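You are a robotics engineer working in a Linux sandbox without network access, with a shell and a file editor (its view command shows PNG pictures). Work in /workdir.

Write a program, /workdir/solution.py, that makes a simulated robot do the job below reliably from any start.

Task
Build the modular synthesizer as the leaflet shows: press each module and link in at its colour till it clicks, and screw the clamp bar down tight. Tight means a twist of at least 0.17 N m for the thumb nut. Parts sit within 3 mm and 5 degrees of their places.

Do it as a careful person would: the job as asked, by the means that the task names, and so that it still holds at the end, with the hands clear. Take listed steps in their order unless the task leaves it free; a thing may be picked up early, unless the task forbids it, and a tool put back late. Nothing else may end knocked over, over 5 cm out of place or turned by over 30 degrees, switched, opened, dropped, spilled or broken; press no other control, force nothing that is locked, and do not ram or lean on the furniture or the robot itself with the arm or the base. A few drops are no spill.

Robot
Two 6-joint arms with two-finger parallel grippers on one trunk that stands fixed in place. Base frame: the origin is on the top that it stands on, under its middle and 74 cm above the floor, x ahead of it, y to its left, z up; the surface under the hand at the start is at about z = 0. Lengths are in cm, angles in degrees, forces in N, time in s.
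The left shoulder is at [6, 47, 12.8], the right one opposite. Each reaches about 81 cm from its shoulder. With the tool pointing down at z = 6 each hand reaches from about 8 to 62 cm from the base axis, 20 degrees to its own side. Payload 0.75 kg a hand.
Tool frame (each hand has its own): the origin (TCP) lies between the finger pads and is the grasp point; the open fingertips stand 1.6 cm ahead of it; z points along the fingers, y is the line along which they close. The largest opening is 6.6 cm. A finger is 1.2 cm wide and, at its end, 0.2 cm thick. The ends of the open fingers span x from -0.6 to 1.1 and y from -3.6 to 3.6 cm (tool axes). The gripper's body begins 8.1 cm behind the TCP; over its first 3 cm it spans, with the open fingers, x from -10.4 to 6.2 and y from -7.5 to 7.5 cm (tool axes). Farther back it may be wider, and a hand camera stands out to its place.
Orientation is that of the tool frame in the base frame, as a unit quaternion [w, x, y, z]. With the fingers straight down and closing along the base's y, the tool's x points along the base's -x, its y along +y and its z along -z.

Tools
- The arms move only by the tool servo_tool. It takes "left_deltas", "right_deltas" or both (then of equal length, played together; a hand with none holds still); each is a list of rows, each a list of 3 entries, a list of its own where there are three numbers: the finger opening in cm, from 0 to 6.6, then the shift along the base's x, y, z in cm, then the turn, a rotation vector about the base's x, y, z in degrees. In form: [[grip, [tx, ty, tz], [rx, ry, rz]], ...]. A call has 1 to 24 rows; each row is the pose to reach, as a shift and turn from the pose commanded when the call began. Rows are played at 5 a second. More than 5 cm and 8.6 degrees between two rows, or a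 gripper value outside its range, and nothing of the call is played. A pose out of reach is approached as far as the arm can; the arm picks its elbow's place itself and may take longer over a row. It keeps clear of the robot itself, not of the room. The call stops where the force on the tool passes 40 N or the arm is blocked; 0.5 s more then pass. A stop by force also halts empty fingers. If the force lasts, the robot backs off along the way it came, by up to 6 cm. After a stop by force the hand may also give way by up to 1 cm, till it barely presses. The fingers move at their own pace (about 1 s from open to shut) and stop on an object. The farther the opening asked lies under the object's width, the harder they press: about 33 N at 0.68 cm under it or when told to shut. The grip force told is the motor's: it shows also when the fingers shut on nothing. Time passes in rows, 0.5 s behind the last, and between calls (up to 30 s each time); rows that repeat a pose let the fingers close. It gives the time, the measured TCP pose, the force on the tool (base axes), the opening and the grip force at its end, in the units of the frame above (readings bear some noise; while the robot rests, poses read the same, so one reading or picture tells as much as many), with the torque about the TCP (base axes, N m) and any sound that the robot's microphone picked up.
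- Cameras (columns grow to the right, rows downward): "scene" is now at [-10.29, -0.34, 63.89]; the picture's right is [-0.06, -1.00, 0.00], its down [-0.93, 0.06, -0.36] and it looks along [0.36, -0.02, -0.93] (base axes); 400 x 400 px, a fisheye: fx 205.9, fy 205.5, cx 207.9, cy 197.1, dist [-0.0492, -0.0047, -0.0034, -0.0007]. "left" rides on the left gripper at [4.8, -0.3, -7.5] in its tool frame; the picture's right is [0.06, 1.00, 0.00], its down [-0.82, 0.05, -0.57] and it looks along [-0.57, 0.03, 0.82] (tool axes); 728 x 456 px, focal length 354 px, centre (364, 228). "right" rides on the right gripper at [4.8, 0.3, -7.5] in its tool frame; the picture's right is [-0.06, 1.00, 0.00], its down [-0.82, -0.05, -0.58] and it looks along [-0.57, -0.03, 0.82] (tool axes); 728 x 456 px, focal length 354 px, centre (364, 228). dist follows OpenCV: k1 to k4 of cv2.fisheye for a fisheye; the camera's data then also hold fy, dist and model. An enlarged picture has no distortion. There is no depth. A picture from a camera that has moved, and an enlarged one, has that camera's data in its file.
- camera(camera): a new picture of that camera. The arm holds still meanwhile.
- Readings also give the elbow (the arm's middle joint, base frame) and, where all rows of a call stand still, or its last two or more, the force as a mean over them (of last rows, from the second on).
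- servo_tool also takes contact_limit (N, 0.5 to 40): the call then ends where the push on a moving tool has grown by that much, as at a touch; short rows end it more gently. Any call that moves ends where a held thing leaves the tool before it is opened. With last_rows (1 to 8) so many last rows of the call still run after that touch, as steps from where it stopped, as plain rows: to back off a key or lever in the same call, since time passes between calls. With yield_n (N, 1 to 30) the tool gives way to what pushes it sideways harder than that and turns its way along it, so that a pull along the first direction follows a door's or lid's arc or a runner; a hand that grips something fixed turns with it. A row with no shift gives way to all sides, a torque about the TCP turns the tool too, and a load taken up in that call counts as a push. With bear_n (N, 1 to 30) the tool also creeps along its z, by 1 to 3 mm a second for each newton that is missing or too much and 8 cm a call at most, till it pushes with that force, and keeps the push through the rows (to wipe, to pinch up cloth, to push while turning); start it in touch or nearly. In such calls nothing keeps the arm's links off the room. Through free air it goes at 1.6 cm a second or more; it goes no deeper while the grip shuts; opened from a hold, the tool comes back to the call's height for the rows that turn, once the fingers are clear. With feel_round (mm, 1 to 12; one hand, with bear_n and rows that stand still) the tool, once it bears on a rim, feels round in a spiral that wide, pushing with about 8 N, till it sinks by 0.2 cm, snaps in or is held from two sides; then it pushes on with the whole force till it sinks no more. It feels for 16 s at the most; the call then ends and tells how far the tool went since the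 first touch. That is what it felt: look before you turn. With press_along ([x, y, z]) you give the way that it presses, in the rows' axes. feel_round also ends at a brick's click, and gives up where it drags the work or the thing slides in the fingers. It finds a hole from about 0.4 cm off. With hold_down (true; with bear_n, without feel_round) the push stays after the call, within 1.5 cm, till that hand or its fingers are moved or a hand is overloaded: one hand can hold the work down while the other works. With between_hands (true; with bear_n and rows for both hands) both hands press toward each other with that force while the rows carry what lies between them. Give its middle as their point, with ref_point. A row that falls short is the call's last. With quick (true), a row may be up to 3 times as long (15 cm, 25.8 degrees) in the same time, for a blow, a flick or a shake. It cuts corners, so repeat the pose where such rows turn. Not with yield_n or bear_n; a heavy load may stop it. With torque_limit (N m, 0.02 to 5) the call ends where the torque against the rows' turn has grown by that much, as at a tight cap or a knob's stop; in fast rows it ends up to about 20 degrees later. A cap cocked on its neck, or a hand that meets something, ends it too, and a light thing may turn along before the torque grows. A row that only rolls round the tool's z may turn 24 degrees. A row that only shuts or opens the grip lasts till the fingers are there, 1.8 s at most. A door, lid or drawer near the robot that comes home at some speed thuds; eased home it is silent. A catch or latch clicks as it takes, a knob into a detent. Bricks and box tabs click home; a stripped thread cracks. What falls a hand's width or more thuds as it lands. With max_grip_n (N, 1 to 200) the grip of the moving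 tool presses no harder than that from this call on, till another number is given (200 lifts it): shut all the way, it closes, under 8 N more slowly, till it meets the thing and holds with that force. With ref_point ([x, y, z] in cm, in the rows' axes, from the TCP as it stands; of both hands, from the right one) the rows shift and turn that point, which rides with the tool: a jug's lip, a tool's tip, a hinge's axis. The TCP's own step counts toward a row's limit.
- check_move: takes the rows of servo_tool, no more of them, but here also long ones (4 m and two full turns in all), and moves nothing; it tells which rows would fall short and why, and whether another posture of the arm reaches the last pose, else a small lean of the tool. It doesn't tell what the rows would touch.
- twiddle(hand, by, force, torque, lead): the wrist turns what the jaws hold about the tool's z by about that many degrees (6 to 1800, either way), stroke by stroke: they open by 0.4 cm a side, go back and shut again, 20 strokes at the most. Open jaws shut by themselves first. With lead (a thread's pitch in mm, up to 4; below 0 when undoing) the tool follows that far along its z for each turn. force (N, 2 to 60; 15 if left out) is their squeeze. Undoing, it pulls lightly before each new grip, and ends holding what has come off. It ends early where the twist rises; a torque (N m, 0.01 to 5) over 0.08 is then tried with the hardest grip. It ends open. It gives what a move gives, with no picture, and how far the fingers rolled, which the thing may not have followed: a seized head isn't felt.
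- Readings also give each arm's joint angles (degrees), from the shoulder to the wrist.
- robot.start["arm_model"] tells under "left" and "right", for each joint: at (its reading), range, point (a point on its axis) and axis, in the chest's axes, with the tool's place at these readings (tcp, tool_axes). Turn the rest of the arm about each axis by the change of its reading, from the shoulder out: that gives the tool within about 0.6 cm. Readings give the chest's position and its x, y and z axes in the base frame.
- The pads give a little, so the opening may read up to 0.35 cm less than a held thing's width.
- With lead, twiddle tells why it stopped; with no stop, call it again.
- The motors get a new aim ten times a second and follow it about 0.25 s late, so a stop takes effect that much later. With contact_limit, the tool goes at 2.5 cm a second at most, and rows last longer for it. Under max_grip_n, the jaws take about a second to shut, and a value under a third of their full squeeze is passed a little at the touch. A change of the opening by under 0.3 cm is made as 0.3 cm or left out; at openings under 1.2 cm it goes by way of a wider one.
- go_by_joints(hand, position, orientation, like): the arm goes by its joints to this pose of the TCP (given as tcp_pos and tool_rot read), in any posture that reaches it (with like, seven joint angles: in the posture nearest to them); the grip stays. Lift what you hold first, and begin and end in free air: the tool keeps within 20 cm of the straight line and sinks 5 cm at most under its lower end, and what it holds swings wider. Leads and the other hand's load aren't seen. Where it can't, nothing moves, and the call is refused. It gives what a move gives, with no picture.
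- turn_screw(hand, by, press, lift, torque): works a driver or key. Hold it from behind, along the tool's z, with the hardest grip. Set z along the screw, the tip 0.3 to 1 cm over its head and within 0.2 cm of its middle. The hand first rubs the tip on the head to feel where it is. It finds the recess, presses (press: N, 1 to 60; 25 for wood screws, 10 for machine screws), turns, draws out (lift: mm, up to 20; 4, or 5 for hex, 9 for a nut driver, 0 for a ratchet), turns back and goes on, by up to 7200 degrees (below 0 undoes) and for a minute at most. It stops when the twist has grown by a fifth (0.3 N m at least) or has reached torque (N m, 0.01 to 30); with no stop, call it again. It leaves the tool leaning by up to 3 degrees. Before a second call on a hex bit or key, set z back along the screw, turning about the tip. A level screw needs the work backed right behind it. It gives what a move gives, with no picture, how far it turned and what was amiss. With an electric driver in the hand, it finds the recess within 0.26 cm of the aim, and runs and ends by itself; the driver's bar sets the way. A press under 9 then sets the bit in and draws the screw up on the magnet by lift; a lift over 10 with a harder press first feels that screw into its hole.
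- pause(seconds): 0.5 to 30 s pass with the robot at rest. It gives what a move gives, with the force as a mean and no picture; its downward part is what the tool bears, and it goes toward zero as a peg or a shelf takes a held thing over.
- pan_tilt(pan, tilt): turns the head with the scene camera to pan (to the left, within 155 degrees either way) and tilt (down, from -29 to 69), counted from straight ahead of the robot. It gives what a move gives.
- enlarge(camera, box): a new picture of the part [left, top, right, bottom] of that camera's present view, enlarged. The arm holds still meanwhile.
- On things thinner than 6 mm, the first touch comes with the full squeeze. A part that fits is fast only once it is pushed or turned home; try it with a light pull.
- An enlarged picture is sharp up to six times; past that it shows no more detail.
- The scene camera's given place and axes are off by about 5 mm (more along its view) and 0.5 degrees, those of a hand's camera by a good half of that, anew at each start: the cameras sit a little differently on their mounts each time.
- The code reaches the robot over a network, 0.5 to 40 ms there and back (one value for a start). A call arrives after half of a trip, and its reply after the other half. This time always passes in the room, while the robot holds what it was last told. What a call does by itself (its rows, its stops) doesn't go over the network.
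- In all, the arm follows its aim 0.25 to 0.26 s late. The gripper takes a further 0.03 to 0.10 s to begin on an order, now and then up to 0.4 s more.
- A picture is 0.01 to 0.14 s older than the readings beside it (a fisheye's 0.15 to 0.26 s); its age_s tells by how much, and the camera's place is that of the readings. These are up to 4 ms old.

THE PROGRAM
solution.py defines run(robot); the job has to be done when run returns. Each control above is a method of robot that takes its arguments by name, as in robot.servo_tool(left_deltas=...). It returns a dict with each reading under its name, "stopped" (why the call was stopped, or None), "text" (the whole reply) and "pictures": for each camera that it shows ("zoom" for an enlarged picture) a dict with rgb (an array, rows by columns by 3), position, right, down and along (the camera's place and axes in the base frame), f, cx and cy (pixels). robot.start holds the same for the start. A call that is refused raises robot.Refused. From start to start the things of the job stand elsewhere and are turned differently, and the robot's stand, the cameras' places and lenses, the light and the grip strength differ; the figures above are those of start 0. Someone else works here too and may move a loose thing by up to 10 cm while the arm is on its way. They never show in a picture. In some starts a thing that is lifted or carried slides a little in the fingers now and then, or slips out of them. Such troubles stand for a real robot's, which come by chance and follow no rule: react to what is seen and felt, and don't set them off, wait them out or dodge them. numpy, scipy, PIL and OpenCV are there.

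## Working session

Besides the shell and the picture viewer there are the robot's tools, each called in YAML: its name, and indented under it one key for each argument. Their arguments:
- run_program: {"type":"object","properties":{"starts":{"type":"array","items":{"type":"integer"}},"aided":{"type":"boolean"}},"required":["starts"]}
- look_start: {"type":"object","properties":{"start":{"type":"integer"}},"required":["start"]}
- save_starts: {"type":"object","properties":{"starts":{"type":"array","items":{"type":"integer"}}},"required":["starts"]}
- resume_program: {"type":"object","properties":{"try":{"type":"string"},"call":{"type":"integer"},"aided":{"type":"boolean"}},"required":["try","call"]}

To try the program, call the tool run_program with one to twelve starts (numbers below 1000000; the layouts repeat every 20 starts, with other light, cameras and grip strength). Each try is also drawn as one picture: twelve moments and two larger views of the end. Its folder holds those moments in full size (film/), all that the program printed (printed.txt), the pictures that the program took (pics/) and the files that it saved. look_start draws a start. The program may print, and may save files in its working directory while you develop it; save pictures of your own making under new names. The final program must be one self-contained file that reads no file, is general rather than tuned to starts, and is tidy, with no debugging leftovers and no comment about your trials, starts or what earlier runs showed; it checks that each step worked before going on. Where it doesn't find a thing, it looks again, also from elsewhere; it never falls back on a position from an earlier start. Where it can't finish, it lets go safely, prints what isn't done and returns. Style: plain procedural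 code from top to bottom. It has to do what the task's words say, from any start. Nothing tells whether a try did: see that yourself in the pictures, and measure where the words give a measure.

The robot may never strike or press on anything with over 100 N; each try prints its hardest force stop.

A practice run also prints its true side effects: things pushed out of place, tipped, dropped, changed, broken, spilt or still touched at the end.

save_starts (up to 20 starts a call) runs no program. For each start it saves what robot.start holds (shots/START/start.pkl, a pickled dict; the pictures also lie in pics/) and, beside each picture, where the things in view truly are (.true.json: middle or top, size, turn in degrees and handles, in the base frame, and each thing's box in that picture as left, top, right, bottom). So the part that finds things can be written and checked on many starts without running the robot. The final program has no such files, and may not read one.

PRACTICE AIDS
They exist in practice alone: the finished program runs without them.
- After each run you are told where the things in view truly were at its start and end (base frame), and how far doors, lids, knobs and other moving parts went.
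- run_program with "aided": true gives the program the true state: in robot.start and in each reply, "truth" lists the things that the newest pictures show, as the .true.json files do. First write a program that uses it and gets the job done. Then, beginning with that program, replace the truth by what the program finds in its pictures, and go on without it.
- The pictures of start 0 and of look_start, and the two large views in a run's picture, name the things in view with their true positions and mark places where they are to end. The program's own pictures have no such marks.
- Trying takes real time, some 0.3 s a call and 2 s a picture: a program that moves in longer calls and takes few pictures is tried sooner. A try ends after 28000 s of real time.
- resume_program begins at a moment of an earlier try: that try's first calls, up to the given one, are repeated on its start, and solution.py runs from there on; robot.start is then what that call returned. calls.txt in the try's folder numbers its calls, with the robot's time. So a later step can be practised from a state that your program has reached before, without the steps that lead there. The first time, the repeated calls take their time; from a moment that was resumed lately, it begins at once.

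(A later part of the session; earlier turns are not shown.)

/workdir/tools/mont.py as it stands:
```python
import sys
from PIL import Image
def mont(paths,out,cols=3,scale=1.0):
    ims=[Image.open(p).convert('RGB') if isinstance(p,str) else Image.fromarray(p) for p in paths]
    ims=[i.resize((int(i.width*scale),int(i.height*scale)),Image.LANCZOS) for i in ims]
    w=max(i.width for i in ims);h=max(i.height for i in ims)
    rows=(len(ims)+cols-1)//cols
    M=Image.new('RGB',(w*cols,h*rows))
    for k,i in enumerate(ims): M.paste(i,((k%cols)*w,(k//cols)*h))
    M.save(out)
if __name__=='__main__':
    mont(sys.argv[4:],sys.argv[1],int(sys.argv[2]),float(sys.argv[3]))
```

```bash
cd /workdir; cat dev/b_see.py dev/c_kin.py
```

```text
# ---------------------------------------------------------------- pictures

# colour: hue, its tolerance, least and most saturation, least and most brightness
COLOURS = (
    ("green", 136, 18, 0.17, 0.6, 22, 150), ("table", 33, 4, 0.26, 0.5, 80, 300), ("wood", 20, 5, 0.25, 0.58, 20, 125),
    ("black", 0, 180, -1, 0.16, -50, 65), ("hole", 0, 180, -1, 2, -50, 65), ("steel", 0, 180, -1, 0.14, 70, 300),
    ("tin", 0, 180, -1, 0.15, 30, 300), ("white", 0, 180, -1, 0.14, 80, 300), ("white", 50, 45, -1, 0.21, 55, 300),
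    ("orange", 23, 5, 0.6, 2, 45, 300), ("purple", 273, 14, 0.25, 2, 30, 300), ("pink", 337, 10, 0.3, 0.62, 50, 300),
    ("red", 358, 7, 0.55, 2, 50, 300), ("yellow", 45, 5, 0.6, 2, 85, 300), ("blue", 222, 12, 0.4, 2, 40, 300),
    ("brass", 39, 7, 0.56, 2, 40, 300),
)
LAYERS = {name: index for index, name in enumerate([*dict.fromkeys(row[0] for row in COLOURS), "any", "hidden"])}
BOARD_TINT = np.array([0.73, 1.0, 0.81])


def within(values, low, high, soft):
    return np.clip((np.minimum(values - low, high - values) + soft) / soft, 0, 1)


def develop(picture, body, mount, tint):
    """A view: the picture with its camera and, for each pixel, how like each colour it is."""
    rgb = cv2.GaussianBlur(picture["rgb"].astype(np.float32), (0, 0), 0.7)
    hue, full, bright = cv2.split(cv2.cvtColor(rgb / tint.astype(np.float32), cv2.COLOR_RGB2HSV))
    full = full * bright / (bright + 8)
    layers = np.zeros((len(LAYERS),) + hue.shape, np.float32)
    for name, tone, spread, *limits in COLOURS:
        like = (within((hue - tone + 180) % 360 - 180, -spread, spread, 7)
                * within(full, *limits[:2], 0.08) * within(bright, *limits[2:], 25))
        layers[LAYERS[name]] = np.maximum(layers[LAYERS[name]], like)
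    return SimpleNamespace(rgb=rgb, layers=layers, f=picture["f"], body=body, mount=mount, riders=[],
                           centre=np.array([picture["cx"], picture["cy"]]) - 0.5)


def colour_cast(rgb, known):
    """A camera's colour cast, told by the green board as far as it shows."""
    rgb = cv2.blur(rgb.astype(np.float32), (5, 5))
    hue, full, bright = cv2.split(cv2.cvtColor(rgb, cv2.COLOR_RGB2HSV))
    green = rgb[(np.abs(hue - 140) < 30) & (full > 0.14) & (full < 0.42) & (bright > 45)]
    if len(green) < 15000:
        return known
    tint = np.median(green / green[:, 1:2], axis=0) / BOARD_TINT
    return tint if (known == 1).all() else 0.8 * known + 0.2 * tint


def camera_of(view):
    return view.body.pose @ view.mount


def to_pixels(view, points):
    seen = apply(inverse(camera_of(view)), points)
    return seen[..., :2] / np.maximum(seen[..., 2:], 0.1) * view.f + view.centre


def to_rays(view, pixels):
    flat = (np.atleast_2d(pixels) - view.centre) / view.f
    return unit(np.column_stack([flat, np.ones(len(flat))])) @ camera_of(view)[:3, :3].T


def rim(view, thing, spacing):
    """Evenly spaced points on the outlines of a thing's solids, hidden ones included."""
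    form, camera = thing.shape, camera_of(view)
    eye = apply(inverse(thing.pose), camera[:3, 3])
    ends = form.corners[form.ends]
    facing = np.einsum("eij,ej->ei", form.normals, eye - ends[:, 0]) > 0
    edges = np.flatnonzero(facing[:, 0] != facing[:, 1])
    start, way = ends[edges, 0], ends[edges, 1] - ends[edges, 0]
    lengths = np.linalg.norm(way, axis=1) * view.f / np.linalg.norm(start + way / 2 - eye, axis=1)
    marks = np.arange(spacing / 2, lengths.sum(), spacing)
    on = np.searchsorted(lengths.cumsum(), marks)
    part = (lengths.cumsum()[on] - marks) / lengths[on]
    local, solid = start[on] + way[on] * part[:, None], form.owner[edges[on]]
    points = apply(thing.pose, local)
    pixels = to_pixels(view, points)
    along = unit(to_pixels(view, apply(thing.pose, local + 0.01 * unit(way[on]))) - pixels)
    normal = np.column_stack([along[:, 1], -along[:, 0]])
    inward = to_pixels(view, apply(thing.pose, form.middles[solid])) - pixels
    normal *= -np.sign((inward * normal).sum(1))[:, None]
    keep = ((pixels > 4) & (pixels < np.array(view.rgb.shape[1::-1]) - 5)).all(1)
    keep &= (points - camera[:3, 3]) @ camera[:3, 2] > 1.0
    return [column[keep] for column in (solid, local, points, pixels, normal)]


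def render(view, things, wanted, pixels):
    """What is due at these pixels: the index of the thing (the wanted ones first), of its solid and of its colour."""
    things = [*wanted, *(t for t in things if not any(t is w for w in wanted))]
    things += [SimpleNamespace(shape=form, pose=view.body.pose @ place) for form, place in view.riders]
    _, hit_thing, hit_solid = cast(things, camera_of(view)[:3, 3], to_rays(view, pixels))
    table = np.array([LAYERS[name] for thing in things for name in thing.shape.colours] + [LAYERS["any"]])
    first = np.cumsum([0] + [len(thing.shape.colours) for thing in things])
    return hit_thing, hit_solid, table[np.where(hit_thing < 0, -1, first[hit_thing] + hit_solid)]


def likeness(view, things, thing):
    """How well the picture shows a thing's colours where they are due, its first colour above all."""
    corners = to_pixels(view, apply(thing.pose, thing.shape.corners))
    low, high = np.clip([corners.min(0), corners.max(0)], 0, np.array(view.rgb.shape[1::-1]) - 1)
    pixels = np.dstack(np.meshgrid(*np.linspace(low, high, 45).T)).reshape(-1, 2)
    hit_thing, _, colour = render(view, things, [thing], pixels)
    x, y = np.rint(pixels).astype(int).T
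    like, shown = view.layers[colour, y, x], (hit_thing == 0) & (colour < LAYERS["any"])
    own = shown & (colour == LAYERS[thing.shape.colours[0]])
    return float(np.sqrt(like[shown].mean() * like[own].mean())) if own.any() else 0.0


def outline(view, things, wanted, spacing=5.0):
    """Points on the visible outlines of the wanted things, with the colours due on either side."""
    rims = [rim(view, thing, spacing) for thing in wanted]
    owner = np.repeat(np.arange(len(wanted)), [len(columns[0]) for columns in rims])
    solid, local, points, pixels, normal = (np.concatenate(column) for column in zip(*rims))
    sides = np.concatenate([pixels + k * normal for k in (-0.5, -2.0, 1.0, 2.5)])
    hit_thing, hit_solid, colour = render(view, things, wanted, sides)
    colour = colour.reshape(4, -1)
    keep = (hit_thing[:len(owner)] == owner) & (hit_solid[:len(owner)] == solid) & (colour[0] != colour[2])
    keep &= (colour[0] == colour[1]) & (colour[2] == colour[3]) & (colour != LAYERS["hidden"]).all(0)
    return SimpleNamespace(owner=owner[keep], local=local[keep], points=points[keep], pixels=pixels[keep],
                           normal=normal[keep], inner=colour[0][keep], outer=colour[2][keep])


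def evidence(view, edge, pixels, depth, agreeing=0.0):
    """How well the colours change as due across these places (any leading axes, then one per outline point).

    Colours that are as due but hard to tell apart count as much as agreeing says.
    """
    height, width = view.rgb.shape[:2]
    flat, like = view.layers.reshape(-1), []
    for side in (-depth, depth):
        x, y = np.moveaxis(np.rint(pixels + side * edge.normal).astype(np.int32), -1, 0)
        at = np.clip(y, 0, height - 1) * width + np.clip(x, 0, width - 1)
        like.append([flat[at + layer * height * width] for layer in (edge.inner, edge.outer)])
    change = (np.maximum(like[0][0] - like[1][0], 0) + np.maximum(like[1][1] - like[0][1], 0)) / 2
    return np.maximum(change, agreeing * like[0][0] * like[1][1])


def edge_candidates(view, edge, reach):
    """Along each outline point's normal: where the picture has edges, and how good they are."""
    steps = np.arange(-reach - 2, reach + 3)
    places = edge.pixels + steps[:, None, None] * edge.normal
    along = np.column_stack([edge.normal[:, 1], -edge.normal[:, 0]])
    profile = sum(cv2.remap(view.rgb, (places + k * along).astype(np.float32), None, cv2.INTER_LINEAR,
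                            borderMode=cv2.BORDER_REPLICATE) for k in (-1.2, 0, 1.2)) / 3
    slope = np.linalg.norm(profile[2:] - profile[:-2], axis=2)
    before, here, after = slope[:-2], slope[1:-1], slope[2:]
    offset = steps[2:-2, None] + np.clip(0.5 * (after - before) / np.maximum(2 * here - before - after, 1e-6), -0.5, 0.5)
    strength = np.clip((here - 5) / 20, 0, 1) * ((here >= before) & (here > after))
    return offset, strength * (0.04 + evidence(view, edge, places[2:-2], 2.5, 0.3))


def fit(views, things, wanted, free, reaches=(10, 5, 3), priors=None):
    """Move the free bodies, given as (body, covariance of its pose), till the outlines meet the pictures.

    Each wanted thing is told how many of its outline points were in sight and what share of them matched.
    """
    priors = priors or [body.pose for body, _ in free]
    stiff = block_diag(*(np.linalg.inv(doubt) for _, doubt in free))
    for reach in reaches:
        edges = [(view, outline(view, things, wanted)) for view in views]
        edges = [(view, edge, *edge_candidates(view, edge, reach)) for view, edge in edges if len(edge.owner)]
        for width in np.geomspace(reach * 0.8, max(reach / 4, 1.0), 4):
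            matrix = stiff.copy()
            pull = stiff @ np.concatenate([gap(body.pose, prior) for (body, _), prior in zip(free, priors)])
            counts = np.zeros((2, len(wanted)))
            for view, edge, offset, quality in edges:
                poses = np.array([thing.pose for thing in wanted])[edge.owner]
                points = np.einsum("nij,nj->ni", poses[:, :3, :3], edge.local) + poses[:, :3, 3]
                miss = offset - ((to_pixels(view, points) - edge.pixels) * edge.normal).sum(1)
                weights = quality / (1 + (miss / width) ** 2) ** 2
                best = weights.argmax(0), np.arange(len(points))
                miss, weight = miss[best], weights[best]
                camera = camera_of(view)
                seen = apply(inverse(camera), points)
                across = np.column_stack([edge.normal, -(edge.normal * seen[:, :2]).sum(1) / seen[:, 2]])
                across = across * (view.f / seen[:, 2:]) @ camera[:3, :3].T
                rows = []
                for body, _ in free:
                    sign = np.array([thing is body for thing in wanted])[edge.owner] * 1.0 - (view.body is body)
                    lever = np.cross(points - body.pose[:3, 3], across) * np.pi / 180
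                    rows.append(np.column_stack([across, lever]) * sign[:, None])
                rows = np.column_stack(rows)
                matrix += rows.T @ (rows * weight[:, None]) / width ** 2
                pull += rows.T @ (weight * miss) / width ** 2
                counts += [np.bincount(edge.owner, w, len(wanted)) for w in (None, weight > 0.1)]
            for (body, _), step in zip(free, np.linalg.solve(matrix, pull).reshape(-1, 6)):
                body.pose = moved(body.pose, step)
    for thing, (count, good) in zip(wanted, counts.T):
        thing.sighted, thing.match = int(count), good / max(count, 1)
    return np.linalg.inv(matrix)


def rate(view, edge, changes, depth=3.0, most=240):
    """The mean evidence for an outline after each of these changes of pose (base frame)."""
    pick = np.unique(np.linspace(0, len(edge.owner) - 1, most).astype(int))
    edge = SimpleNamespace(**{name: column[pick] for name, column in vars(edge).items()})
    changes = (inverse(camera_of(view)) @ changes).astype(np.float32)
    seen = np.swapaxes(changes[:, :3, :3] @ edge.points.T.astype(np.float32) + changes[:, :3, 3:], 1, 2)
    pixels = seen[..., :2] / np.maximum(seen[..., 2:], 0.1) * view.f + view.centre
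    return evidence(view, edge, pixels, depth).mean(1)


def swivel(view, things, wanted, span, step=0.6):
    """Turn the view's body about the camera to where the outlines agree best with the picture."""
    edge, camera = outline(view, things, wanted), camera_of(view)
    if len(edge.owner) < 20:
        return
    nod = np.arange(-span, span + 0.01, step)
    spins = np.array(list(itertools.product(nod, nod, np.arange(-span, span + 0.01, 3 * step))))
    changes = np.tile(np.eye(4), (len(spins), 1, 1))
    changes[:, :3, :3] = Rotation.from_rotvec(spins, degrees=True).as_matrix()
    changes = camera @ changes @ inverse(camera)
    view.body.pose = inverse(changes[rate(view, edge, changes, 4.0).argmax()]) @ view.body.pose


# ---------------------------------------------------------------- the arms' kinematics

DOWN = turn(y=180)
ELBOW, FOREARM, WRIST = (5.955, 0.0, 30.0), 30.0, 19.98
AXES = (2, 1, 1, 2, 1, 2)
LOW = np.array([-168.0, -98.0, 20.0, -168.0, 10.0, -169.0])
HIGH = np.array([168.0, 65.0, 173.0, 168.0, 121.0, 169.0])


def links(arm, joints):
    """Poses of the six joints, each turning about its z or y, and last of the tool."""
    steps = (shift(*arm.shoulder) @ turn(z=joints[0]), turn(y=joints[1]), shift(*ELBOW) @ turn(y=joints[2]),
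             shift(z=FOREARM) @ turn(z=joints[3]), turn(y=joints[4]), turn(z=joints[5]), shift(z=WRIST))
    return list(itertools.accumulate(steps, np.matmul))


def forward(arm, joints):
    return links(arm, joints)[-1]


def jacobian(arm, joints):
    """How the tool shifts and turns for a degree of each joint."""
    *frames, tool = links(arm, joints)
    return np.column_stack([np.append(np.radians(np.cross(frame[:3, axis], tool[:3, 3] - frame[:3, 3])), frame[:3, axis])
                            for frame, axis in zip(frames, AXES)])


def solve(arm, poses):
    """Joint angles for one or many tool poses, with the elbow up; out of reach the elbow's lies under its limit."""
    x, y, z = np.moveaxis(poses[..., :3, 3] - WRIST * poses[..., :3, 2] - arm.shoulder, -1, 0)
    upper, bend = size(ELBOW), np.arctan2(ELBOW[0], ELBOW[2])
    fold = np.arccos(np.clip((x * x + y * y + z * z - upper ** 2 - FOREARM ** 2) / (2 * upper * FOREARM), -1, 1))
    lift = np.arctan2(np.hypot(x, y), z) - np.arctan2(FOREARM * np.sin(fold), upper + FOREARM * np.cos(fold))
    waist, pitch = np.arctan2(y, x), lift + fold
    side = np.stack([-np.sin(waist), np.cos(waist), 0 * waist], -1)
    along = np.stack([np.cos(waist) * np.sin(pitch), np.sin(waist) * np.sin(pitch), np.cos(pitch)], -1)
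    rest = np.stack([np.cross(side, along), side, along], -2) @ poses[..., :3, :3]
    return np.degrees(np.stack([waist, lift - bend, fold + bend, np.arctan2(rest[..., 1, 2], rest[..., 0, 2]),
                                np.arccos(np.clip(rest[..., 2, 2], -1, 1)), np.arctan2(rest[..., 2, 1], -rest[..., 2, 0])], -1))


def pose_at(arm, joints):
    """Where the tool truly is at these readings; the arm's errors are six joint offsets and a shift."""
    return shift(*arm.errors[6:]) @ forward(arm, joints + arm.errors[:6])


def joints_for(arm, poses):
    return solve(arm, shift(*-arm.errors[6:]) @ poses) - arm.errors[:6]


def strain(joints, spare=0.0):
    """A cost that rises toward the joints' limits and is endless where less than spare is left."""
    left = np.minimum(joints - LOW, HIGH - joints).min(-1)
    return np.where(left < spare, np.inf, (np.maximum(25 - left, 0) / 25) ** 2)
```

```bash
cd /workdir; cat dev/d_find.py dev/e_move.py
```

```text
# ---------------------------------------------------------------- finding the parts

GRID = 0.2
PLAN_X, PLAN_Y = np.arange(0, 52, GRID), np.arange(-60, 60, GRID)
# kind: the least area of a patch of its colour and the height at which such patches lie
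PATCH = {"case": (25, 2.5), "module": (0.8, 2.8), "bar": (8, 1.5), "link": (1.2, 1.0), "nut": (1.8, 1.2)}


def stitch(pictures, f=800.0):
    """Enlargements from one standpoint share their image plane: join them into one picture."""
    spans = np.array([[(np.array(corner) - (p["cx"], p["cy"])) / p["f"] for corner in ((0, 0), p["rgb"].shape[1::-1])]
                      for p in pictures]) * f
    low, extent = spans[:, 0].min(0), tuple(np.ceil(np.ptp(spans.reshape(-1, 2), axis=0)).astype(int))
    total, weight = 0.0, 1e-30
    for picture, span in zip(pictures, spans):
        zoom = f / picture["f"]
        warp = np.column_stack([np.eye(2) * zoom, span[0] - low + (zoom - 1) / 2])
        fade = np.outer(*(np.bartlett(n) ** 4 for n in picture["rgb"].shape[:2]))[..., None]
        layer = cv2.warpAffine(np.dstack([picture["rgb"] * fade, fade]), warp, extent)
        total, weight = total + layer[..., :3], weight + layer[..., 3:]
    return {**pictures[-1], "rgb": np.rint(total / weight).astype(np.uint8), "f": f, "cx": -low[0], "cy": -low[1]}


def opened(mask, width):
    return cv2.morphologyEx(mask.astype(np.uint8), cv2.MORPH_OPEN, np.ones((width, width), np.uint8))


def plan_patches(view, mask, height, width, least):
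    """Patches of a view's mask as seen from above, for things at this height: the (x, y) of their cells."""
    x, y = np.meshgrid(PLAN_X, PLAN_Y, indexing="ij")
    pixels = to_pixels(view, np.dstack([x, y, np.full(x.shape, height)])).astype(np.float32)
    plan = opened(cv2.remap(mask.astype(np.uint8), pixels, None, cv2.INTER_NEAREST), int(width / GRID))
    count, labels, stats, _ = cv2.connectedComponentsWithStats(plan)
    return [np.float32(np.argwhere(labels == k) * GRID + (PLAN_X[0], PLAN_Y[0]))
            for k in range(1, count) if stats[k, 4] * GRID ** 2 >= least]


def silhouette(view, things, grow):
    mask = np.zeros(view.rgb.shape[:2], np.uint8)
    for thing in things:
        for _, corners in thing.solids:
            cv2.fillConvexPoly(mask, cv2.convexHull(to_pixels(view, apply(thing.pose, corners)).astype(np.int32)), 1)
    return cv2.dilate(mask, np.ones((grow, grow), np.uint8)) > 0


def standing(world, but=None):
    """All that has a known place, except for what a hand holds and what has become one with the case."""
    away = [but, *(arm.load for arm in world.arms)]
    return [thing for thing in (world.table, world.board, world.leaflet, world.stand, *world.clutter, *world.parts)
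            if thing.pose is not None and not thing.fitted and not any(thing is other for other in away)]


def doubt_of(thing):
    """How far a thing may be from where it was last seen."""
    return spreads(*{"board": (0.1, 0.02, 0.05, 0.2), "case": (0.3, 0.02, 0.1, 1)}.get(thing.kind, (0.4, 0.15, 4, 5)))


def land(world, thing, eye):
    """One view leaves the distance open: slide a thing along the line of sight till it lies on what is under it."""
    way, skin = unit(eye - middle(thing)), apply(thing.pose, thing.skin)
    if thing.kind == "link":
        skin = skin[thing.skin[:, 2] >= 0]
    others, travel = standing(world, thing), -2.0 - skin[:, 2].min()
    for _ in range(40):
        points = skin + travel * way
        room = min(clearance(others[:2], points).min(), clearance(others[2:], points).min() + 0.35)
        if room > -0.03:
            break
        travel += max(-room, 0.04) * 1.1
    thing.pose = shift(*travel * way) @ thing.pose


def merit(world, view, thing):
    """Worth of a fit: the outline points that matched, less a share for the others, times the colours' agreement."""
    sunk = apply(thing.pose, thing.shape.corners)[:, 2].min() < floor(world, middle(thing)) - 0.5 and thing.kind == "link"
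    thing.likeness = likeness(view, standing(world), thing)
    return thing.sighted * (thing.match - 0.3) * thing.likeness * (0.3 if sunk else 1.0)


def floor(world, spot):
    """The height of the table or the board at a spot."""
    x, y, _ = np.abs(apply(inverse(world.board.pose), spot))
    return BOARD_TOP if x < world.board.shape.high[0] and y < world.board.shape.high[1] else 0.0


def nudge(world, view, thing, radius, twist):
    """Shift and turn a thing over the level to where its outline suits the view best; tells how well it does."""
    edge, spot = outline(view, standing(world), [thing], 4.0), middle(thing)
    if len(edge.owner) < 10:
        return 0.0
    scale = view.f / size(camera_of(view)[:3, 3] - spot)
    steps = np.linspace(-radius, radius, 2 * int(np.clip(radius * 5, 2, 9)) + 1)
    turns = np.linspace(-twist, twist, 2 * int(np.ceil(twist * thing.span / 100)) + 1)
    changes = np.repeat([shift(*spot) @ turn(z=yaw) @ shift(*-spot) for yaw in turns], len(steps) ** 2, axis=0)
    changes[:, :2, 3] += np.tile(list(itertools.product(steps, steps)), (len(turns), 1))
    scores = rate(view, edge, changes, max(2.5, 0.6 * (steps[1] - steps[0]) * scale), 120)
    thing.pose = changes[scores.argmax()] @ thing.pose
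    return scores.max()


def hunt(world, view, thing, spot, radius, rests):
    """Try these ways for a part to lie about a spot; it is left at the pose that suits the view best."""
    trials, results, eye = [], [], camera_of(view)[:3, 3]
    for rank, rest in enumerate(rests):
        rated = []
        for yaw in range(0, 20 if thing.kind == "nut" and abs(rest[2, 2]) > 0.99 else 360, 20):
            thing.pose = resting(thing, rest, yaw, spot)
            rated.append((nudge(world, view, thing, radius, 7), thing.pose))
        trials += [(score, pose, rank) for score, pose in sorted(rated, key=lambda entry: -entry[0])[:3]]
    for _, thing.pose, rank in sorted(trials, key=lambda entry: -entry[0])[:8]:
        wide = spreads(1, 0.02, 0.1, 8) if thing.kind == "case" else spreads(1, 0.4, 10, 10)
        fit([view], standing(world), [thing], [(thing, wide)], (9, 5, 3))
        if thing.kind != "case":
            land(world, thing, eye)
        fit([view], standing(world), [thing], [(thing, doubt_of(thing))], (3,))
        results.append((merit(world, view, thing) * (1.0 if rank < USUAL[thing.kind] else 0.8), thing.pose, thing.sighted, thing.match, thing.likeness))
    best, thing.pose, thing.sighted, thing.match, thing.likeness = max(results, key=lambda entry: entry[0])
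    return best


def askew(part):
    """The ways for a part to rest, and to lean on something."""
    tilts = {"case": (), "nut": ((22, 0),), "bar": ((0, 12),)}.get(part.kind, ((28, 0), (-28, 0), (0, 25), (0, -25)))
    rests = RESTS[part.kind]
    return rests + [turn(*tilt) @ rest for rest in rests[:{"module": 3, "nut": 2}.get(part.kind, 1)] for tilt in tilts]


def seen_well(thing):
    return thing.sighted >= 10 and thing.match > 0.5 and thing.likeness > 0.4


def spots_of(world, view, part, thorough):
    """Places where patches of a part's colours show that nothing else explains, the likeliest first."""
    others = standing(world, part)
    free = ~silhouette(view, [t for t in others[2:] if not (thorough and t.kind == "case")], 3)
    own = (view.layers[LAYERS[part.shape.colours[0]]] > 0.5) & free
    masks = [own] + [(view.layers[LAYERS["steel"]] > 0.5) & free] * (part.kind == "module")
    eye, (least, height), own_pixels, spots = camera_of(view)[:3, 3], PATCH[part.kind], np.argwhere(own)[:, ::-1], []
    for mask in masks:
        if part.kind == "case":
            mask = cv2.morphologyEx(opened(mask, 7), cv2.MORPH_CLOSE, np.ones((25, 25), np.uint8))
        _, labels, stats, centres = cv2.connectedComponentsWithStats(opened(mask, 3))
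        rays = to_rays(view, centres[1:])
        for ray, depth, centre, count in zip(rays, cast(others, eye, rays)[0], centres[1:], stats[1:, 4]):
            scale = view.f / depth / (ray @ camera_of(view)[:3, 2]) ** 1.5
            if np.isfinite(depth) and least / (2 if thorough else 1) < count / scale ** 2 < part.span ** 2:
                spot = eye + ray * (depth + height / ray[2]) - height * UP
                if PLAN_X[0] < spot[0] < PLAN_X[-1] and PLAN_Y[0] < spot[1] < PLAN_Y[-1]:
                    near = (np.linalg.norm(own_pixels - centre, axis=1) < 0.55 * part.span * scale).sum()
                    spots.append((np.sqrt(count * near) / scale ** 2, spot))
    return [spot for weight, spot in sorted(spots, key=lambda entry: -entry[0]) if weight > 0]


def find_part(world, view, part, thorough=False):
    """Search a whole view for a part; a thorough search also allows for one that lies askew or on the case."""
    rests, results = askew(part) if thorough else RESTS[part.kind], [(0.0, None)]
    for spot in spots_of(world, view, part, thorough)[:6]:
        worth = hunt(world, view, part, spot, 0.4 + 0.2 * part.span, rests)
        if seen_well(part):
            results.append((worth, part.pose))
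            if part.match > 0.7 and part.likeness > 0.65:
                break
    part.pose = max(results, key=lambda entry: entry[0])[1]
    return part.pose is not None


def find_board(world, view):
    """Place the board, which also corrects the head camera's pose, and the leaflet that stands behind it."""
    board, leaflet = world.board, world.leaflet
    found = plan_patches(view, view.layers[LAYERS["green"]] > 0.5, BOARD_TOP, 1.6, 40)
    if not found:
        return False
    centre, sides, yaw = cv2.minAreaRect(np.concatenate(found))
    board.pose = shift(*centre) @ turn(z=(yaw + 90 * (sides[0] < sides[1])) % 180 - 180)
    free = [(board, spreads(2, 0.01, 0.01, 3)), (view.body, spreads(0.4, 0.5, 0.4, 0.4))]
    fit([view], standing(world), [board], free, (14, 8, 4))
    leaflet.pose = board.pose @ shift(y=board.shape.high[1] + leaflet.shape.high[1] + 0.9)
    changes = np.array([shift(*board.pose[:3, 0] * step) for step in np.arange(-20, 20, 0.25)])
    leaflet.pose = changes[rate(view, outline(view, standing(world), [leaflet]), changes).argmax()] @ leaflet.pose
    return board.match > 0.25


def find_clutter(world, view):
    """Large patches on the table that are no part of the kit count as heaps to keep clear of."""
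    world.clutter = []
    bare = np.max([view.layers[LAYERS[name]] for name in ("table", "white", "black", "green")], axis=0) > 0.3
    for cells in plan_patches(view, ~bare & ~silhouette(view, standing(world)[1:], 9), 1.5, 2.6, 70):
        hull, centre = cv2.convexHull(cells)[:, 0], cells.mean(0)
        hull = cv2.approxPolyDP(hull, 0.5, True)[:, 0]
        rings = [np.column_stack([centre + (hull - centre) * part, np.full(len(hull), z)]) for part, z in ((1, 0), (0.92, 4), (0.5, 9))]
        world.clutter.append(new_thing("heap", "heap", [("any", np.concatenate(rings))], np.eye(4)))

# ---------------------------------------------------------------- moving

OPEN = 6.6
# By how many degrees each joint trails its command, because of its friction.
FRICTION = np.array([0.24, 0.7, 0.28, 0.2, 0.24, 0.27])
BODY_SKIN = cloud(HAND_BODY, 1.6)
FINGER_SKIN = np.concatenate([points[(points[:, 2] > -1.5) == near] for near, spacing in ((True, 0.4), (False, 1.1))
                              for points in [cloud(finger_solids(FINGER, 0.02), spacing)]])


class Mishap(Exception):
    """A step that didn't work out and has to be begun anew."""


def take(world, reply):
    """Note the readings of a reply."""
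    for arm in world.arms:
        if f"{arm.name}_tcp_pos" in reply:
            read = shift(*reply[f"{arm.name}_tcp_pos"])
            read[:3, :3] = Rotation.from_quat(np.roll(reply[f"{arm.name}_tool_rot"], -1)).as_matrix()
            arm.joints, arm.width = solve(arm, read), reply[f"{arm.name}_width"]
            arm.force = np.array(reply.get(f"{arm.name}_mean force") or reply[f"{arm.name}_contact_force"])
            arm.pose = pose_at(arm, arm.joints)
            if arm.load:
                arm.load.pose = arm.pose @ arm.carried
    world.clicks += "click" in reply.get("text", "")
    return reply


def play(world, arm, path, touching=False, **options):
    """Lead the joints through these angles, each ahead by its friction; tells why the arm was stopped, if it was."""
    for first in range(0, len(path), 24):
        rows, last = [], arm.aim - arm.lead
        for joints in path[first:first + 24]:
            moving = np.abs(joints - last) > 0.06
            arm.lead = np.where(moving, np.sign(joints - last) * FRICTION, arm.lead)
            last = np.where(moving, joints, last)
            step = gap(forward(arm, arm.aim), forward(arm, joints + arm.lead))
            rows.append([float(arm.grip), step[:3].tolist(), step[3:].tolist()])
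        reply = take(world, world.robot.servo_tool(**{f"{arm.name}_deltas": rows}, **options))
        if reply["stopped"]:
            arm.aim, arm.lead = arm.joints, np.zeros(6)
            return reply["stopped"]
        ended = touching or first + 24 < len(path)
        arm.aim = (joints if ended else arm.joints) + arm.lead
    return None


def divide(arm, corners, stride):
    """Steps from one set of joint angles to the next, over which the tool goes about a stride and turns little."""
    path = []
    for start, end in zip(corners, corners[1:]):
        poses = [forward(arm, start + (end - start) * share) for share in np.linspace(0, 1, 9)]
        steps = np.array([gap(*pair) for pair in zip(poses, poses[1:])])
        count = 8 * max(np.linalg.norm(steps[:, :3], axis=1).max() / stride, np.linalg.norm(steps[:, 3:], axis=1).max() / 6)
        path += list(np.linspace(start, end, int(count) + 2)[1:])
    return path


def straight(world, arm, goal, stride=1.2, **options):
    """Move the tool along a line."""
    start = pose_at(arm, arm.aim - arm.lead)
    step = gap(start, goal)
    count = int(max(size(step[:3]) / stride, size(step[3:]) / 5)) + 1
    path = [joints_for(arm, moved(start, step * (k + 1) / count)) for k in range(count)]
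    if not np.isfinite(strain(np.array(path), -3)).all():
        raise Mishap(f"the {arm.name} hand can't reach that far")
    return play(world, arm, path + path[-1:], **options)


def off_by(arm, goal):
    """How far the fingertips are from a goal, where a degree counts like 0.7 mm."""
    step = gap(arm.pose, goal)
    return max(size(step[:3]), 0.07 * size(step[3:]))


def settle(world, arm, goal, within_cm=0.08):
    """Move along a line through free air and correct till the readings agree."""
    for _ in range(7):
        if off_by(arm, goal) < within_cm:
            return
        if straight(world, arm, goal):
            raise Mishap(f"the {arm.name} hand was stopped")
    if off_by(arm, goal) > 0.5:
        raise Mishap(f"the {arm.name} hand didn't get there")


def fingers(world, arm, opening, touching=False):
    arm.grip = float(np.clip(opening, 0, OPEN))
    play(world, arm, [arm.aim - arm.lead] * 3, touching)


def hand_skin(width):
    """Points on the hand at this opening, and the distance that each should keep."""
    points = np.concatenate([FINGER_SKIN + np.sign(FINGER_SKIN) * (0, width / 2, 0), BODY_SKIN])
    return points, 0.08 + 0.06 * np.linalg.norm(np.maximum(np.abs(points - (0, 0, 1.6)) - (1, width / 2 + 0.5, 1), 0), axis=1)


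def room(things, arm, pose, skin):
    """By how much the hand and the forearm keep more than their distance from these things."""
    frames = links(arm, solve(arm, pose))
    points = np.concatenate([apply(pose, skin[0]), np.linspace(frames[2][:3, 3], frames[4][:3, 3], 8)])
    return (clearance(things, points, 6.0) - np.append(skin[1], [5.0] * 8)).min()


def travel(world, arm, goal):
    """Take the hand, with what it holds, to a pose by a way that keeps clear of everything."""
    things, start, end = standing(world), arm.aim - arm.lead, joints_for(arm, goal)
    if not np.isfinite(strain(end, -3)):
        raise Mishap(f"the {arm.name} hand can't reach that far")
    skin = hand_skin(max(arm.width, arm.grip))
    if arm.load:
        skin = np.concatenate([skin[0], apply(arm.carried, arm.load.skin)]), np.append(skin[1], [0.2] * len(arm.load.skin))
    ends = [room(things, arm, pose_at(arm, joints), skin) for joints in (start, end)]
    best = (-np.inf, None)
    for up, tuck in ((0, 0), (8, 0), (16, 6), (14, 22), (28, 14), (36, 36), (52, 50)):
        lift = np.array([0, -up, tuck, 0, 0, 0])
        corners = [start, np.clip(start + lift, LOW, HIGH), np.clip(end + lift, LOW, HIGH), end] if up else [start, end]
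        path = divide(arm, corners, 3.0)
        due = np.minimum(np.minimum(ends[0] + 0.4 * np.arange(len(path)), ends[1] + 0.4 * np.arange(len(path))[::-1]), 1.5)
        rooms = np.array([room(things, arm, pose_at(arm, joints), skin) for joints in path])
        best = max(best, ((rooms - due).min(), path, rooms.min()), key=lambda entry: entry[0])
        if best[0] > -0.1:
            break
    if best[2] < min(*ends, 0) - 0.3:
        raise Mishap(f"no clear way for the {arm.name} hand")
    if play(world, arm, best[1] + best[1][-1:]):
        raise Mishap(f"the {arm.name} hand was stopped on its way")


def park(world, arm, x=24):
    """Take a hand aside, out of the other's way and out of the head camera's view."""
    goal = shift(x, 1.22 * arm.shoulder[1], 30) @ DOWN
    if off_by(arm, goal) > 3:
        travel(world, arm, goal)


def call_up(world, arm):
    """Only one hand works at a time."""
    for other in world.arms:
        if other is not arm:
            park(world, other)
```

```bash
cd /workdir; cat dev/f_look.py dev/g_plan.py; cat tools/vis.py; cat /tmp/t.py /tmp/p.py
```

```text
# ---------------------------------------------------------------- looking

# Spreads of an arm's errors: at the start, and by how much they change over a long move.
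ERRORS_AT_START = np.array([1.2, 0.5, 0.6, 3.0, 1.3, 2.0, 0.7, 0.7, 0.3])
ERRORS_DRIFT = np.array([0.15, 0.15, 0.15, 0.4, 0.35, 0.3, 0.12, 0.12, 0.08])


def camera_pose(picture):
    pose = shift(*picture["position"])
    pose[:3, :3] = Rotation.from_matrix(np.column_stack([picture[axis] for axis in ("right", "down", "along")])).as_matrix()
    return pose


def enlarge_scene(world, point, half):
    """An enlargement of the head camera's picture about a point."""
    lens = world.head.lens
    x, y, z = apply(inverse(world.head.pose), point)
    slant = np.arctan2(np.hypot(x, y), z)
    slant *= 1 + sum(k * slant ** (2 * n + 2) for n, k in enumerate(lens["dist"]))
    spot = unit(np.array([x, y])) * slant * (lens["f"], lens["fy"]) + (lens["cx"], lens["cy"])
    spot = np.clip(spot, half, np.array(lens["rgb"].shape[1::-1]) - half)
    return world.robot.enlarge(camera="scene", box=[*(spot - half).tolist(), *(spot + half).tolist()])["pictures"]["zoom"]


def aim_head(world, pan, tilt):
    take(world, world.robot.pan_tilt(pan=pan, tilt=tilt))
    take(world, world.robot.pause(seconds=0.5))
    world.head.lens = world.robot.camera(camera="scene")["pictures"]["scene"]
    world.head.pose = camera_pose(world.head.lens)


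def survey(world, aside=24):
    """A view of the whole table from the head, with the hands out of the way."""
    for arm in world.arms:
        park(world, arm, aside)
    picture = stitch([enlarge_scene(world, (x, y, 0), 54) for x in (37, 13) for y in (31, -1, -33)])
    world.head.tint = colour_cast(picture["rgb"], world.head.tint)
    return develop(picture, world.head, np.eye(4), world.head.tint)


def hand_view(world, arm):
    picture = take(world, world.robot.camera(camera=arm.name))["pictures"][arm.name]
    arm.tint = colour_cast(picture["rgb"], arm.tint)
    view = develop(picture, arm, arm.mount, arm.tint)
    view.riders = [(shape(finger_solids(FINGER_SHADE, arm.width)), np.eye(4))]
    return view


def find_mount(world, arm):
    """The open fingertips show where the camera truly sits on the hand."""
    roots = finger_solids(((-1.0, (-2, 2), (0.3, 2.2)), (-3.0, (-3, 2), (0.3, 3))), arm.width)
    tips = new_thing("fingers", "fingers", finger_solids(FINGER_TIP, arm.width, "black") + roots, np.eye(4))
    view, camera = hand_view(world, arm), SimpleNamespace(pose=arm.mount)
    view.body, view.mount, view.riders = camera, np.eye(4), []
    changes = np.array([shift(*step) for step in itertools.product(np.arange(-1, 1.01, 0.12), repeat=3)])
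    camera.pose = inverse(changes[rate(view, outline(view, [], [tips]), changes).argmax()]) @ camera.pose
    fit([view], [], [tips], [(camera, spreads(0.3, 0.3, 0.3, 0.3))], (8, 4, 3), [arm.mount])
    if tips.match > 0.7:
        arm.mount = camera.pose
    return tips.match > 0.7


def in_view(world, view):
    things = [thing for thing in standing(world) if thing.kind in MIDDLES or thing is world.board]
    for thing in things:
        thing.sighted, thing.match = len(outline(view, standing(world), [thing]).owner), 0.0
    return [thing for thing in things if thing.sighted >= 12]


def register(world, arm, view, sure_of=None):
    """Fit the hand and the things in its view to each other, and learn the arm's errors from that."""
    way = np.abs(arm.joints - arm.looked_at).max()
    arm.doubt, arm.looked_at = arm.doubt + np.diag(ERRORS_DRIFT ** 2) * np.clip(way / 30, 0.15, 1), arm.joints
    effect = np.column_stack([jacobian(arm, arm.joints), np.eye(6)[:, :3]])
    doubt, expected, wanted = effect @ arm.doubt @ effect.T, arm.pose, in_view(world, view)
    if not wanted:
        return False
    before = [thing.pose for thing in wanted]
    swivel(view, standing(world), wanted, np.clip(2.5 * np.sqrt(np.trace(doubt[3:, 3:])), 1.8, 9))
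    left = fit([view], standing(world), wanted, [(arm, doubt)] + [(thing, doubt_of(thing)) for thing in wanted],
               (12, 7, 4, 3), [expected] + before)[:6, :6]
    for thing, pose in zip(wanted, before):
        if thing.match < 0.35:
            thing.pose = pose
    good = sum(thing.sighted * thing.match for thing in wanted) > 0.35 * sum(thing.sighted for thing in wanted)
    if good:
        gain, seen = arm.doubt @ effect.T @ np.linalg.inv(doubt), arm.pose
        for _ in range(2):
            arm.errors = arm.errors + gain @ gap(pose_at(arm, arm.joints), seen)
        arm.doubt = arm.doubt - gain @ (doubt - left) @ gain.T
    arm.pose = pose_at(arm, arm.joints)
    return good


def look(world, arm):
    """Take a picture with a hand's camera and bring up to date how it holds its load, where it is and what it sees."""
    view, load = hand_view(world, arm), arm.load
    if load:
        axes = block_diag(arm.pose[:3, :3], arm.pose[:3, :3])
        doubt = axes @ np.diag(np.square([0.25, 0.1, 0.25, 2, 6, 2])) @ axes.T
        fit([view], standing(world), [load], [(load, doubt)], (14, 8, 4, 3))
        load.likeness = likeness(view, standing(world), load)
        arm.carried = inverse(arm.pose) @ load.pose
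        view.riders.append((load.shape, arm.carried))
    view.good = register(world, arm, view)
    if load:
        load.pose = arm.pose @ arm.carried
    return view


def viewpoints(world, arm, point, distance):
    """Poses from which a hand's camera has a point in plain view, the easiest first."""
    sight = turn(y=-19)[:3, 2]
    poses = np.array([shift(*point) @ turn(z=yaw) @ turn(y=lean) @ DOWN @ shift(*-(arm.mount[:3, 3] + sight * distance))
                      for yaw in range(0, 360, 30) for lean in (-24, -10, 5, 20, 40)])
    joints, eyes = joints_for(arm, poses), (poses @ arm.mount)[:, :3, 3]
    slants = np.degrees(np.arccos(unit(eyes - point)[:, 2]))
    costs = strain(joints, 5) + ((slants - 28) / 15) ** 2 + np.abs(joints - arm.joints).max(1) / 200
    things, skin = standing(world), hand_skin(OPEN)
    big = [thing for thing in things if thing.kind not in MIDDLES or size(middle(thing) - point) > 2]
    for index in np.argsort(costs)[:np.isfinite(costs).sum()]:
        if (cast(big, eyes[index], unit(point - eyes[index])[None])[0][0] > distance - 2
                and room(things, arm, poses[index], skin) > 0.8):
            yield poses[index]


def look_at(world, point, distance, skip=0, arms=None):
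    """Look at a point with the nearer hand that can; skip passes over the easiest viewpoints."""
    for arm in arms or sorted(world.arms, key=lambda arm: size(arm.shoulder - point)):
        poses = list(itertools.islice(viewpoints(world, arm, point, distance), skip + 1))
        if poses:
            call_up(world, arm)
            if arm.grip < OPEN:
                fingers(world, arm, OPEN)
            travel(world, arm, poses[-1])
            return look(world, arm)
    raise Mishap("neither hand can get a view")


def inspect(world, part):
    """Take a close look at a loose part and settle how it lies; False if it isn't about where it was."""
    spot = middle(part)
    for attempt in range(2):
        view = look_at(world, spot, 13 + 0.7 * part.span, 4 * attempt)
        known = (merit(world, view, part), part.pose, part.sighted, part.match, part.likeness)
        if part.kind in ("link", "nut") or not seen_well(part):
            under = np.append(middle(part)[:2], apply(part.pose, part.shape.corners)[:, 2].min())
            if hunt(world, view, part, under, 0.8, askew(part)) < 1.05 * known[0]:
                _, part.pose, part.sighted, part.match, part.likeness = known
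        if seen_well(part):
            return True
        part.pose = known[1]
    return False


def locate(world, part):
    """Find a loose part: where it was last seen, else anywhere on the table."""
    if part.pose is not None and inspect(world, part):
        return
    for aside, thorough in ((24, False), (24, True), (4, True)):
        part.pose, view = None, survey(world, aside)
        for other in world.parts:
            if other is not part and other.pose is not None and not other.fitted:
                fit([view], standing(world), [other], [(other, doubt_of(other))])
                if other.match < 0.4 and other is not world.case:
                    find_part(world, view, other)
        if find_part(world, view, part, thorough) and inspect(world, part):
            return
    part.pose = None
    raise Mishap("it can't be found")

# ---------------------------------------------------------------- planning grasps

STAND_OFF = 3.0
SIDE_ROOM, LET_GO_ROOM = 1.0, 0.5
MOVE_COST = 3.0
# kind: how far above its seat a part is let go, and how far it has to be lifted to come clear
LET_GO = {"module": 0.6, "link": 0.4, "nut": 0.0, "bar": 0.3}
LIFT = {"module": 4.5, "link": 2.5, "nut": 2.5, "bar": 3.0}


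def holds_about(centre, across, width, leans, depths, cost=0.0, inward=-UP, offset=0.25):
    """Ways to pinch a part across an axis, leaning about that axis, with the tips at these depths past a centre."""
    holds, across = [], np.array(across, float)
    for lean, depth, side in itertools.product(leans, depths, (1, -1)):
        pose, along = shift(*centre), turn(*across * lean)[:3, :3] @ inward
        pose[:3, :3] = np.column_stack([np.cross(across * side, along), across * side, along])
        holds.append(SimpleNamespace(pose=pose @ shift(-offset, 0, depth - 1.6), width=width, lean=lean,
                                     cost=cost + 1.5 * (depths[0] - depth)))
    return holds


def either_way(*angles):
    return sorted({sign * a for a in angles for sign in (-1, 1)})


X, Y = np.eye(3)[:2]
HOLDS = {
    "module": (holds_about((0, 0, 1.9), X, 1.2, either_way(0, 15, 30), (1.05,))
               + holds_about((0, 0, 1.9), Y, 3.0, either_way(0, 20, 32, 40, 48, 58, 70, 82), (0.9,), 0.2)
               + [hold for inward in (X, -X) for hold in
                  holds_about((0, -2.8, -1.6), UP, 3.7, either_way(0, 20), (0.3,), 1.2, inward)]),
    "link": (holds_about((0, 0, 1.0), Y, 1.22, (0, 20, 45, 70), (0.5,))
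             + holds_about((0, 0, 0.85), X, 3.0, (0, 20, 32, 40, 48, 58, 72, 90, 130, 160), (0.4, 0.17, -0.05), 0.2)),
    "nut": holds_about((0, 0, 1.03), Y, 2.5, (0, 22, 45, 68, 90, 112, 135, 158, 180), (0.6, 0.3, 0.0), offset=0.0),
    "bar": [hold for x in either_way(0, 2.5, 5) for hold in
            holds_about((x, 0, 0.45), Y, 1.4, either_way(0, 15, 30), (0.4,), 0.2 * abs(x))],
}


def open_stops(world, part):
    """Poses in which a part can be set down on the way: level, clear of other things and spread over the table."""
    others, stops = standing(world, part)[1:], []
    spots = np.array([(x, y, floor(world, (x, y, 0))) for x in np.arange(11, 41, 2.0) for y in np.arange(-38, 38.1, 2.0)])
    space = clearance(others[1:], spots + (0, 0, 1.2), 9.0)
    rests = {"module": (0, 1, 2), "nut": (0, 2)}.get(part.kind, (0,))
    for rest, yaw in itertools.product([RESTS[part.kind][k] for k in rests], range(0, 360, 30)):
        if part.kind == "nut" and rest[2, 2] > 0.99 and yaw:
            continue
        skin, chosen = apply(resting(part, rest, yaw, (0, 0, 0)), part.skin), []
        outer = skin[ConvexHull(skin[:, :2]).vertices]
        corners = np.concatenate([outer[:, :2] + 0.8 * unit(outer[:, :2]), np.full((len(outer), 1), 0.3)], axis=1)
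        for index in np.argsort(np.abs(spots[:, 1]) / 30 - np.minimum(space, 4 + part.span / 3), kind="stable"):
            spot = spots[index]
            if len(chosen) >= 14 or space[index] < 2.5:
                break
            if any(size(spot - other) < 4 + abs(spot[1]) / 4 for other in chosen):
                continue
            below = clearance([world.table, world.board], corners + spot)
            if np.ptp(below) < 0.05 and clearance(others[1:], skin + spot).min() > 1.2:
                chosen.append(spot)
        stops += [resting(part, rest, yaw, spot) for spot in chosen]
    return stops


def hand_poses(part, pose):
    """Tool poses for each hold and each look-alike turn of a part."""
    return pose @ np.array(ALIKE[part.kind])[None] @ np.array([hold.pose for hold in HOLDS[part.kind]])[:, None]


def rough_costs(world, part, pose):
    """For each arm, hold and look-alike turn: the cost of holding a part there, things in the way aside."""
    tools = hand_poses(part, pose)
    lean = np.degrees(np.arccos(np.clip(-tools[..., 2, 2], -1, 1)))
    corners = np.concatenate([corners for _, corners in HAND_BODY] + [block((-0.3, 0.9), both(1.5), (1.6,))])
    lowest = (tools[..., 2:3, :3] @ corners.T).min((-1, -2)) + tools[..., 2, 3]
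    fine = (lean < 62) & (lowest > floor(world, pose[:3, 3]) + 0.05)
    costs = np.full((len(world.arms),) + fine.shape, np.inf)
    for arm, cost in zip(world.arms, costs):
        tool = tools[fine]
        steps = (tool, tool @ shift(z=-STAND_OFF), shift(z=LIFT[part.kind]) @ tool)
        cost[fine] = np.max([strain(joints_for(arm, step), 3) for step in steps], axis=0) + 0.6 * (lean[fine] / 45) ** 2
    return costs + np.array([hold.cost for hold in HOLDS[part.kind]])[:, None] / 2


def tightness(things, arm, tool, width):
    """A cost for how near the hand comes to things at a grasp and on its way there; endless if too near."""
    skin = hand_skin(width)
    least = room(things, arm, tool, skin)
    if least < 0 or room(things, arm, tool @ shift(z=-STAND_OFF), skin) < 0:
        return np.inf
    body = room(things, arm, tool, (skin[0][-len(BODY_SKIN):], skin[1][-len(BODY_SKIN):]))
    return 0.8 * max(0.0, 1 - body) + (0.0 if room(things, arm, shift(z=2) @ tool, skin) > 0 else np.inf)


def suits_seat(part, hold):
    """A nut is brought to its stud by a hand that stands over it, ready to turn it."""
    return part.kind != "nut" or hold.lean == 0


def plan(world, part, goal, barred=()):
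    """The cheapest chain of moves to the goal, each an arm, a hold, the pose taken from and the pose brought to."""
    things, holds, stops = standing(world, part), HOLDS[part.kind], [part.pose, goal]
    costs = np.array([rough_costs(world, part, pose) for pose in stops])
    costs[1][:, [not suits_seat(part, hold) for hold in holds]] = np.inf
    for arm, hold in barred:
        costs[0, arm, hold] += 1.5
    checked, best = set(), costs.min(-1).reshape(2, -1)
    while True:
        chains, reach, back = [], np.where(np.arange(len(stops)) == 0, 0.0, np.inf), []
        for count in range(1, 5):
            taken = reach[:, None] + best
            put = taken.min(0) + best + MOVE_COST
            back.append((taken.argmin(0), put.argmin(1)))
            reach = put.min(1)
            chains.append((reach[1], count))
            reach[:2] = np.inf
        total, count = min(chains)
        if len(stops) == 2 and total > 2 * MOVE_COST + 1:
            stops += open_stops(world, part)
            costs = np.concatenate([costs] + [rough_costs(world, part, pose)[None] for pose in stops[2:]])
            best = costs.min(-1).reshape(len(stops), -1)
            if len(stops) > 2:
                continue
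        if not np.isfinite(total):
            return None
        moves, end, sound = [], 1, True
        for sources, keys in back[count - 1::-1]:
            key = keys[end]
            arm, hold = divmod(key, len(holds))
            poses = []
            for stop in (sources[key], end):
                twin = costs[stop, arm, hold].argmin()
                poses.append(stops[stop] @ ALIKE[part.kind][twin])
                if sound and (stop, key, twin) not in checked:
                    checked.add((stop, key, twin))
                    width = holds[hold].width + (LET_GO_ROOM if stop == 1 else SIDE_ROOM)
                    extra = tightness(things, world.arms[arm], poses[-1] @ holds[hold].pose, width)
                    costs[stop, arm, hold, twin] += extra
                    best[stop, key], sound = costs[stop, arm, hold].min(), extra == 0
            moves.insert(0, SimpleNamespace(arm=world.arms[arm], hold=holds[hold], key=(arm, hold), start=poses[0], end=poses[1]))
            end = sources[key]
        if sound:
            return moves
import pickle,sys,json,time,copy,glob
sys.path.insert(0,'/workdir/tools')
from mont import mont
for f in ('a_geom','a2_parts','b_see','c_kin','d_find','e_move','f_look','g_plan'): exec(open(f'/workdir/dev/{f}.py').read())
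np.set_printoptions(precision=2,suppress=True,linewidth=160)
def cam_pose(p):
    T=np.eye(4); R=np.stack([p['right'],p['down'],p['along']],1); u,_,v=np.linalg.svd(R); T[:3,:3]=u@v; T[:3,3]=p['position']; return T
def read_pose(o,h):
    q=o[h+'_tool_rot']; T=np.eye(4); T[:3,:3]=Rotation.from_quat([*q[1:],q[0]]).as_matrix(); T[:3,3]=o[h+'_tcp_pos']; return T
def mkview(p,body=None,mount=np.eye(4),tint=np.ones(3)):
    return develop(p,body or SimpleNamespace(pose=cam_pose(p)),mount,tint)
def draw(view,things,wanted=None,scale=1,spacing=4):
    o=outline(view,things,wanted or things,spacing)
    im=cv2.resize(view.rgb.clip(0,255).astype(np.uint8),None,fx=scale,fy=scale,interpolation=cv2.INTER_CUBIC)
    for u in o.pixels:
        x,y=np.round((u+.5)*scale-.5).astype(int); im[y,x]=(0,255,255); im[min(y+1,len(im)-1),x]=(0,255,255)
    return im
def mkworld():
    w=SimpleNamespace(arms=[],clutter=[])
    w.table=new_thing('table','table',[('table',block((-15,62),both(72),(-20,0)))],np.eye(4))
    w.board=new_thing('board','board',board_solids()); w.leaflet=new_thing('leaflet','leaflet',leaflet_solids()); w.stand=new_thing('stand','stand',stand_solids(),np.eye(4))
    w.parts=[new_thing('case','case',case_solids())]+[new_thing('bar','bar',bar_solids())]+[new_thing(c,'module',module_solids(c)) for c in ('orange','purple','pink','white')]+[new_thing(c,'link',link_solids(c)) for c in LINKS]+[new_thing(f'nut {i}','nut',nut_solids()) for i in (1,2)]
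    return w
def truth_of(L,name):
    key={'case':'synthesizer case','bar':'clamp bar','nut 1':'nut','nut 2':'nut','board':'board','leaflet':'leaflet'}.get(name,name+' shorting' if name in LINKS else name+' ')
    return list({tuple(t['centre']):t for l in L for t in (l.get('truth') or []) if key in t['name']}.values())
import os; os.environ['OMP_NUM_THREADS']='1'; os.environ['OPENBLAS_NUM_THREADS']='1'
exec(open('tools/vis.py').read())
for s in sys.argv[1:]:
    f=f'runs/007_start{s}/log.pkl'
    L=pickle.load(open(f,'rb')); t0=time.time()
    p=stitch([l['pic'] for l in L if l['tag']=='tile']); v=mkview(p,tint=colour_cast(p["rgb"],np.ones(3))); w=mkworld()
    ok=find_board(w,v); off=np.r_[w.board.pose[:2,3]-truth_of(L,'board')[0]['centre'][:2],0]
    out=[f"{s} {ok} {off[:2]} m{w.board.match:.2f} leaf {w.leaflet.pose[:2,3]-truth_of(L,'leaflet')[0]['centre'][:2]-off[:2]}"]
    for part in w.parts:
        if part.name=='blue': find_clutter(w,v)
        if find_part(w,v,part) or find_part(w,v,part,True):
            fit([v],standing(w),[part],[(part,np.eye(6)*1e-6)],(3,)); merit(w,v,part)
            tr=min(truth_of(L,part.name),key=lambda t:size(middle(part)-t['centre']))
            d=middle(part)-tr['centre']-off; out.append(f"{part.name}:{size(d[:2]):.1f}/{d[2]:.1f} t{angle(part.pose[:3,2],UP)-tr['tilt']:.0f} m{part.match:.2f} l{part.likeness:.2f}")
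        else: out.append(part.name+' NONE')
    print(' | '.join(out),len(w.clutter),round(time.time()-t0,1))
    pickle.dump((w,v.body),open(f'/tmp/w_{s}.pkl','wb'))
    cv2.imwrite(f'/tmp/o_{s}.png',draw(v,standing(w),[t for t in standing(w)[1:] if t is not w.stand])[100:700,:1300,::-1])
import os; os.environ['OMP_NUM_THREADS']='1'; os.environ['OPENBLAS_NUM_THREADS']='1'
exec(open('tools/vis.py').read())
for s in sys.argv[1:]:
    w,body=pickle.load(open(f'/tmp/w_{s}.pkl','rb')); P={p.name:p for p in w.parts}; case=P['case']
    w.arms=[SimpleNamespace(name=h,shoulder=np.array([6,k*47,12.8]),errors=np.zeros(9),load=None) for h,k in(('left',1),('right',-1))]
    seats=[(c,shift((i-1.5)*PITCH)) for i,c in enumerate(MODULES)]+[('bar',shift(0,STUD_Y,PANEL)),('nut 1',shift(-9,STUD_Y,2.1)),('nut 2',shift(9,STUD_Y,2.1))]+[(c,shift((1-i)*PITCH,JACK_ROW,JACK_TOP)) for i,c in enumerate(LINKS)]
    print('start',s)
    for n,seat in seats:
        p=P[n]; t=time.time(); m=plan(w,p,case.pose@shift(z=LET_GO[p.kind])@seat)
        print(f'  {n} {time.time()-t:.1f}s',m and ' > '.join(f"{x.arm.name[0]} w{x.hold.width} l{x.hold.lean} ({angle(-(x.start@x.hold.pose)[:3,2],UP):.0f}/{angle(-(x.end@x.hold.pose)[:3,2],UP):.0f}) to {x.end[0,3]:.0f},{x.end[1,3]:.0f}" for x in m))
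        p.pose=case.pose@seat
```

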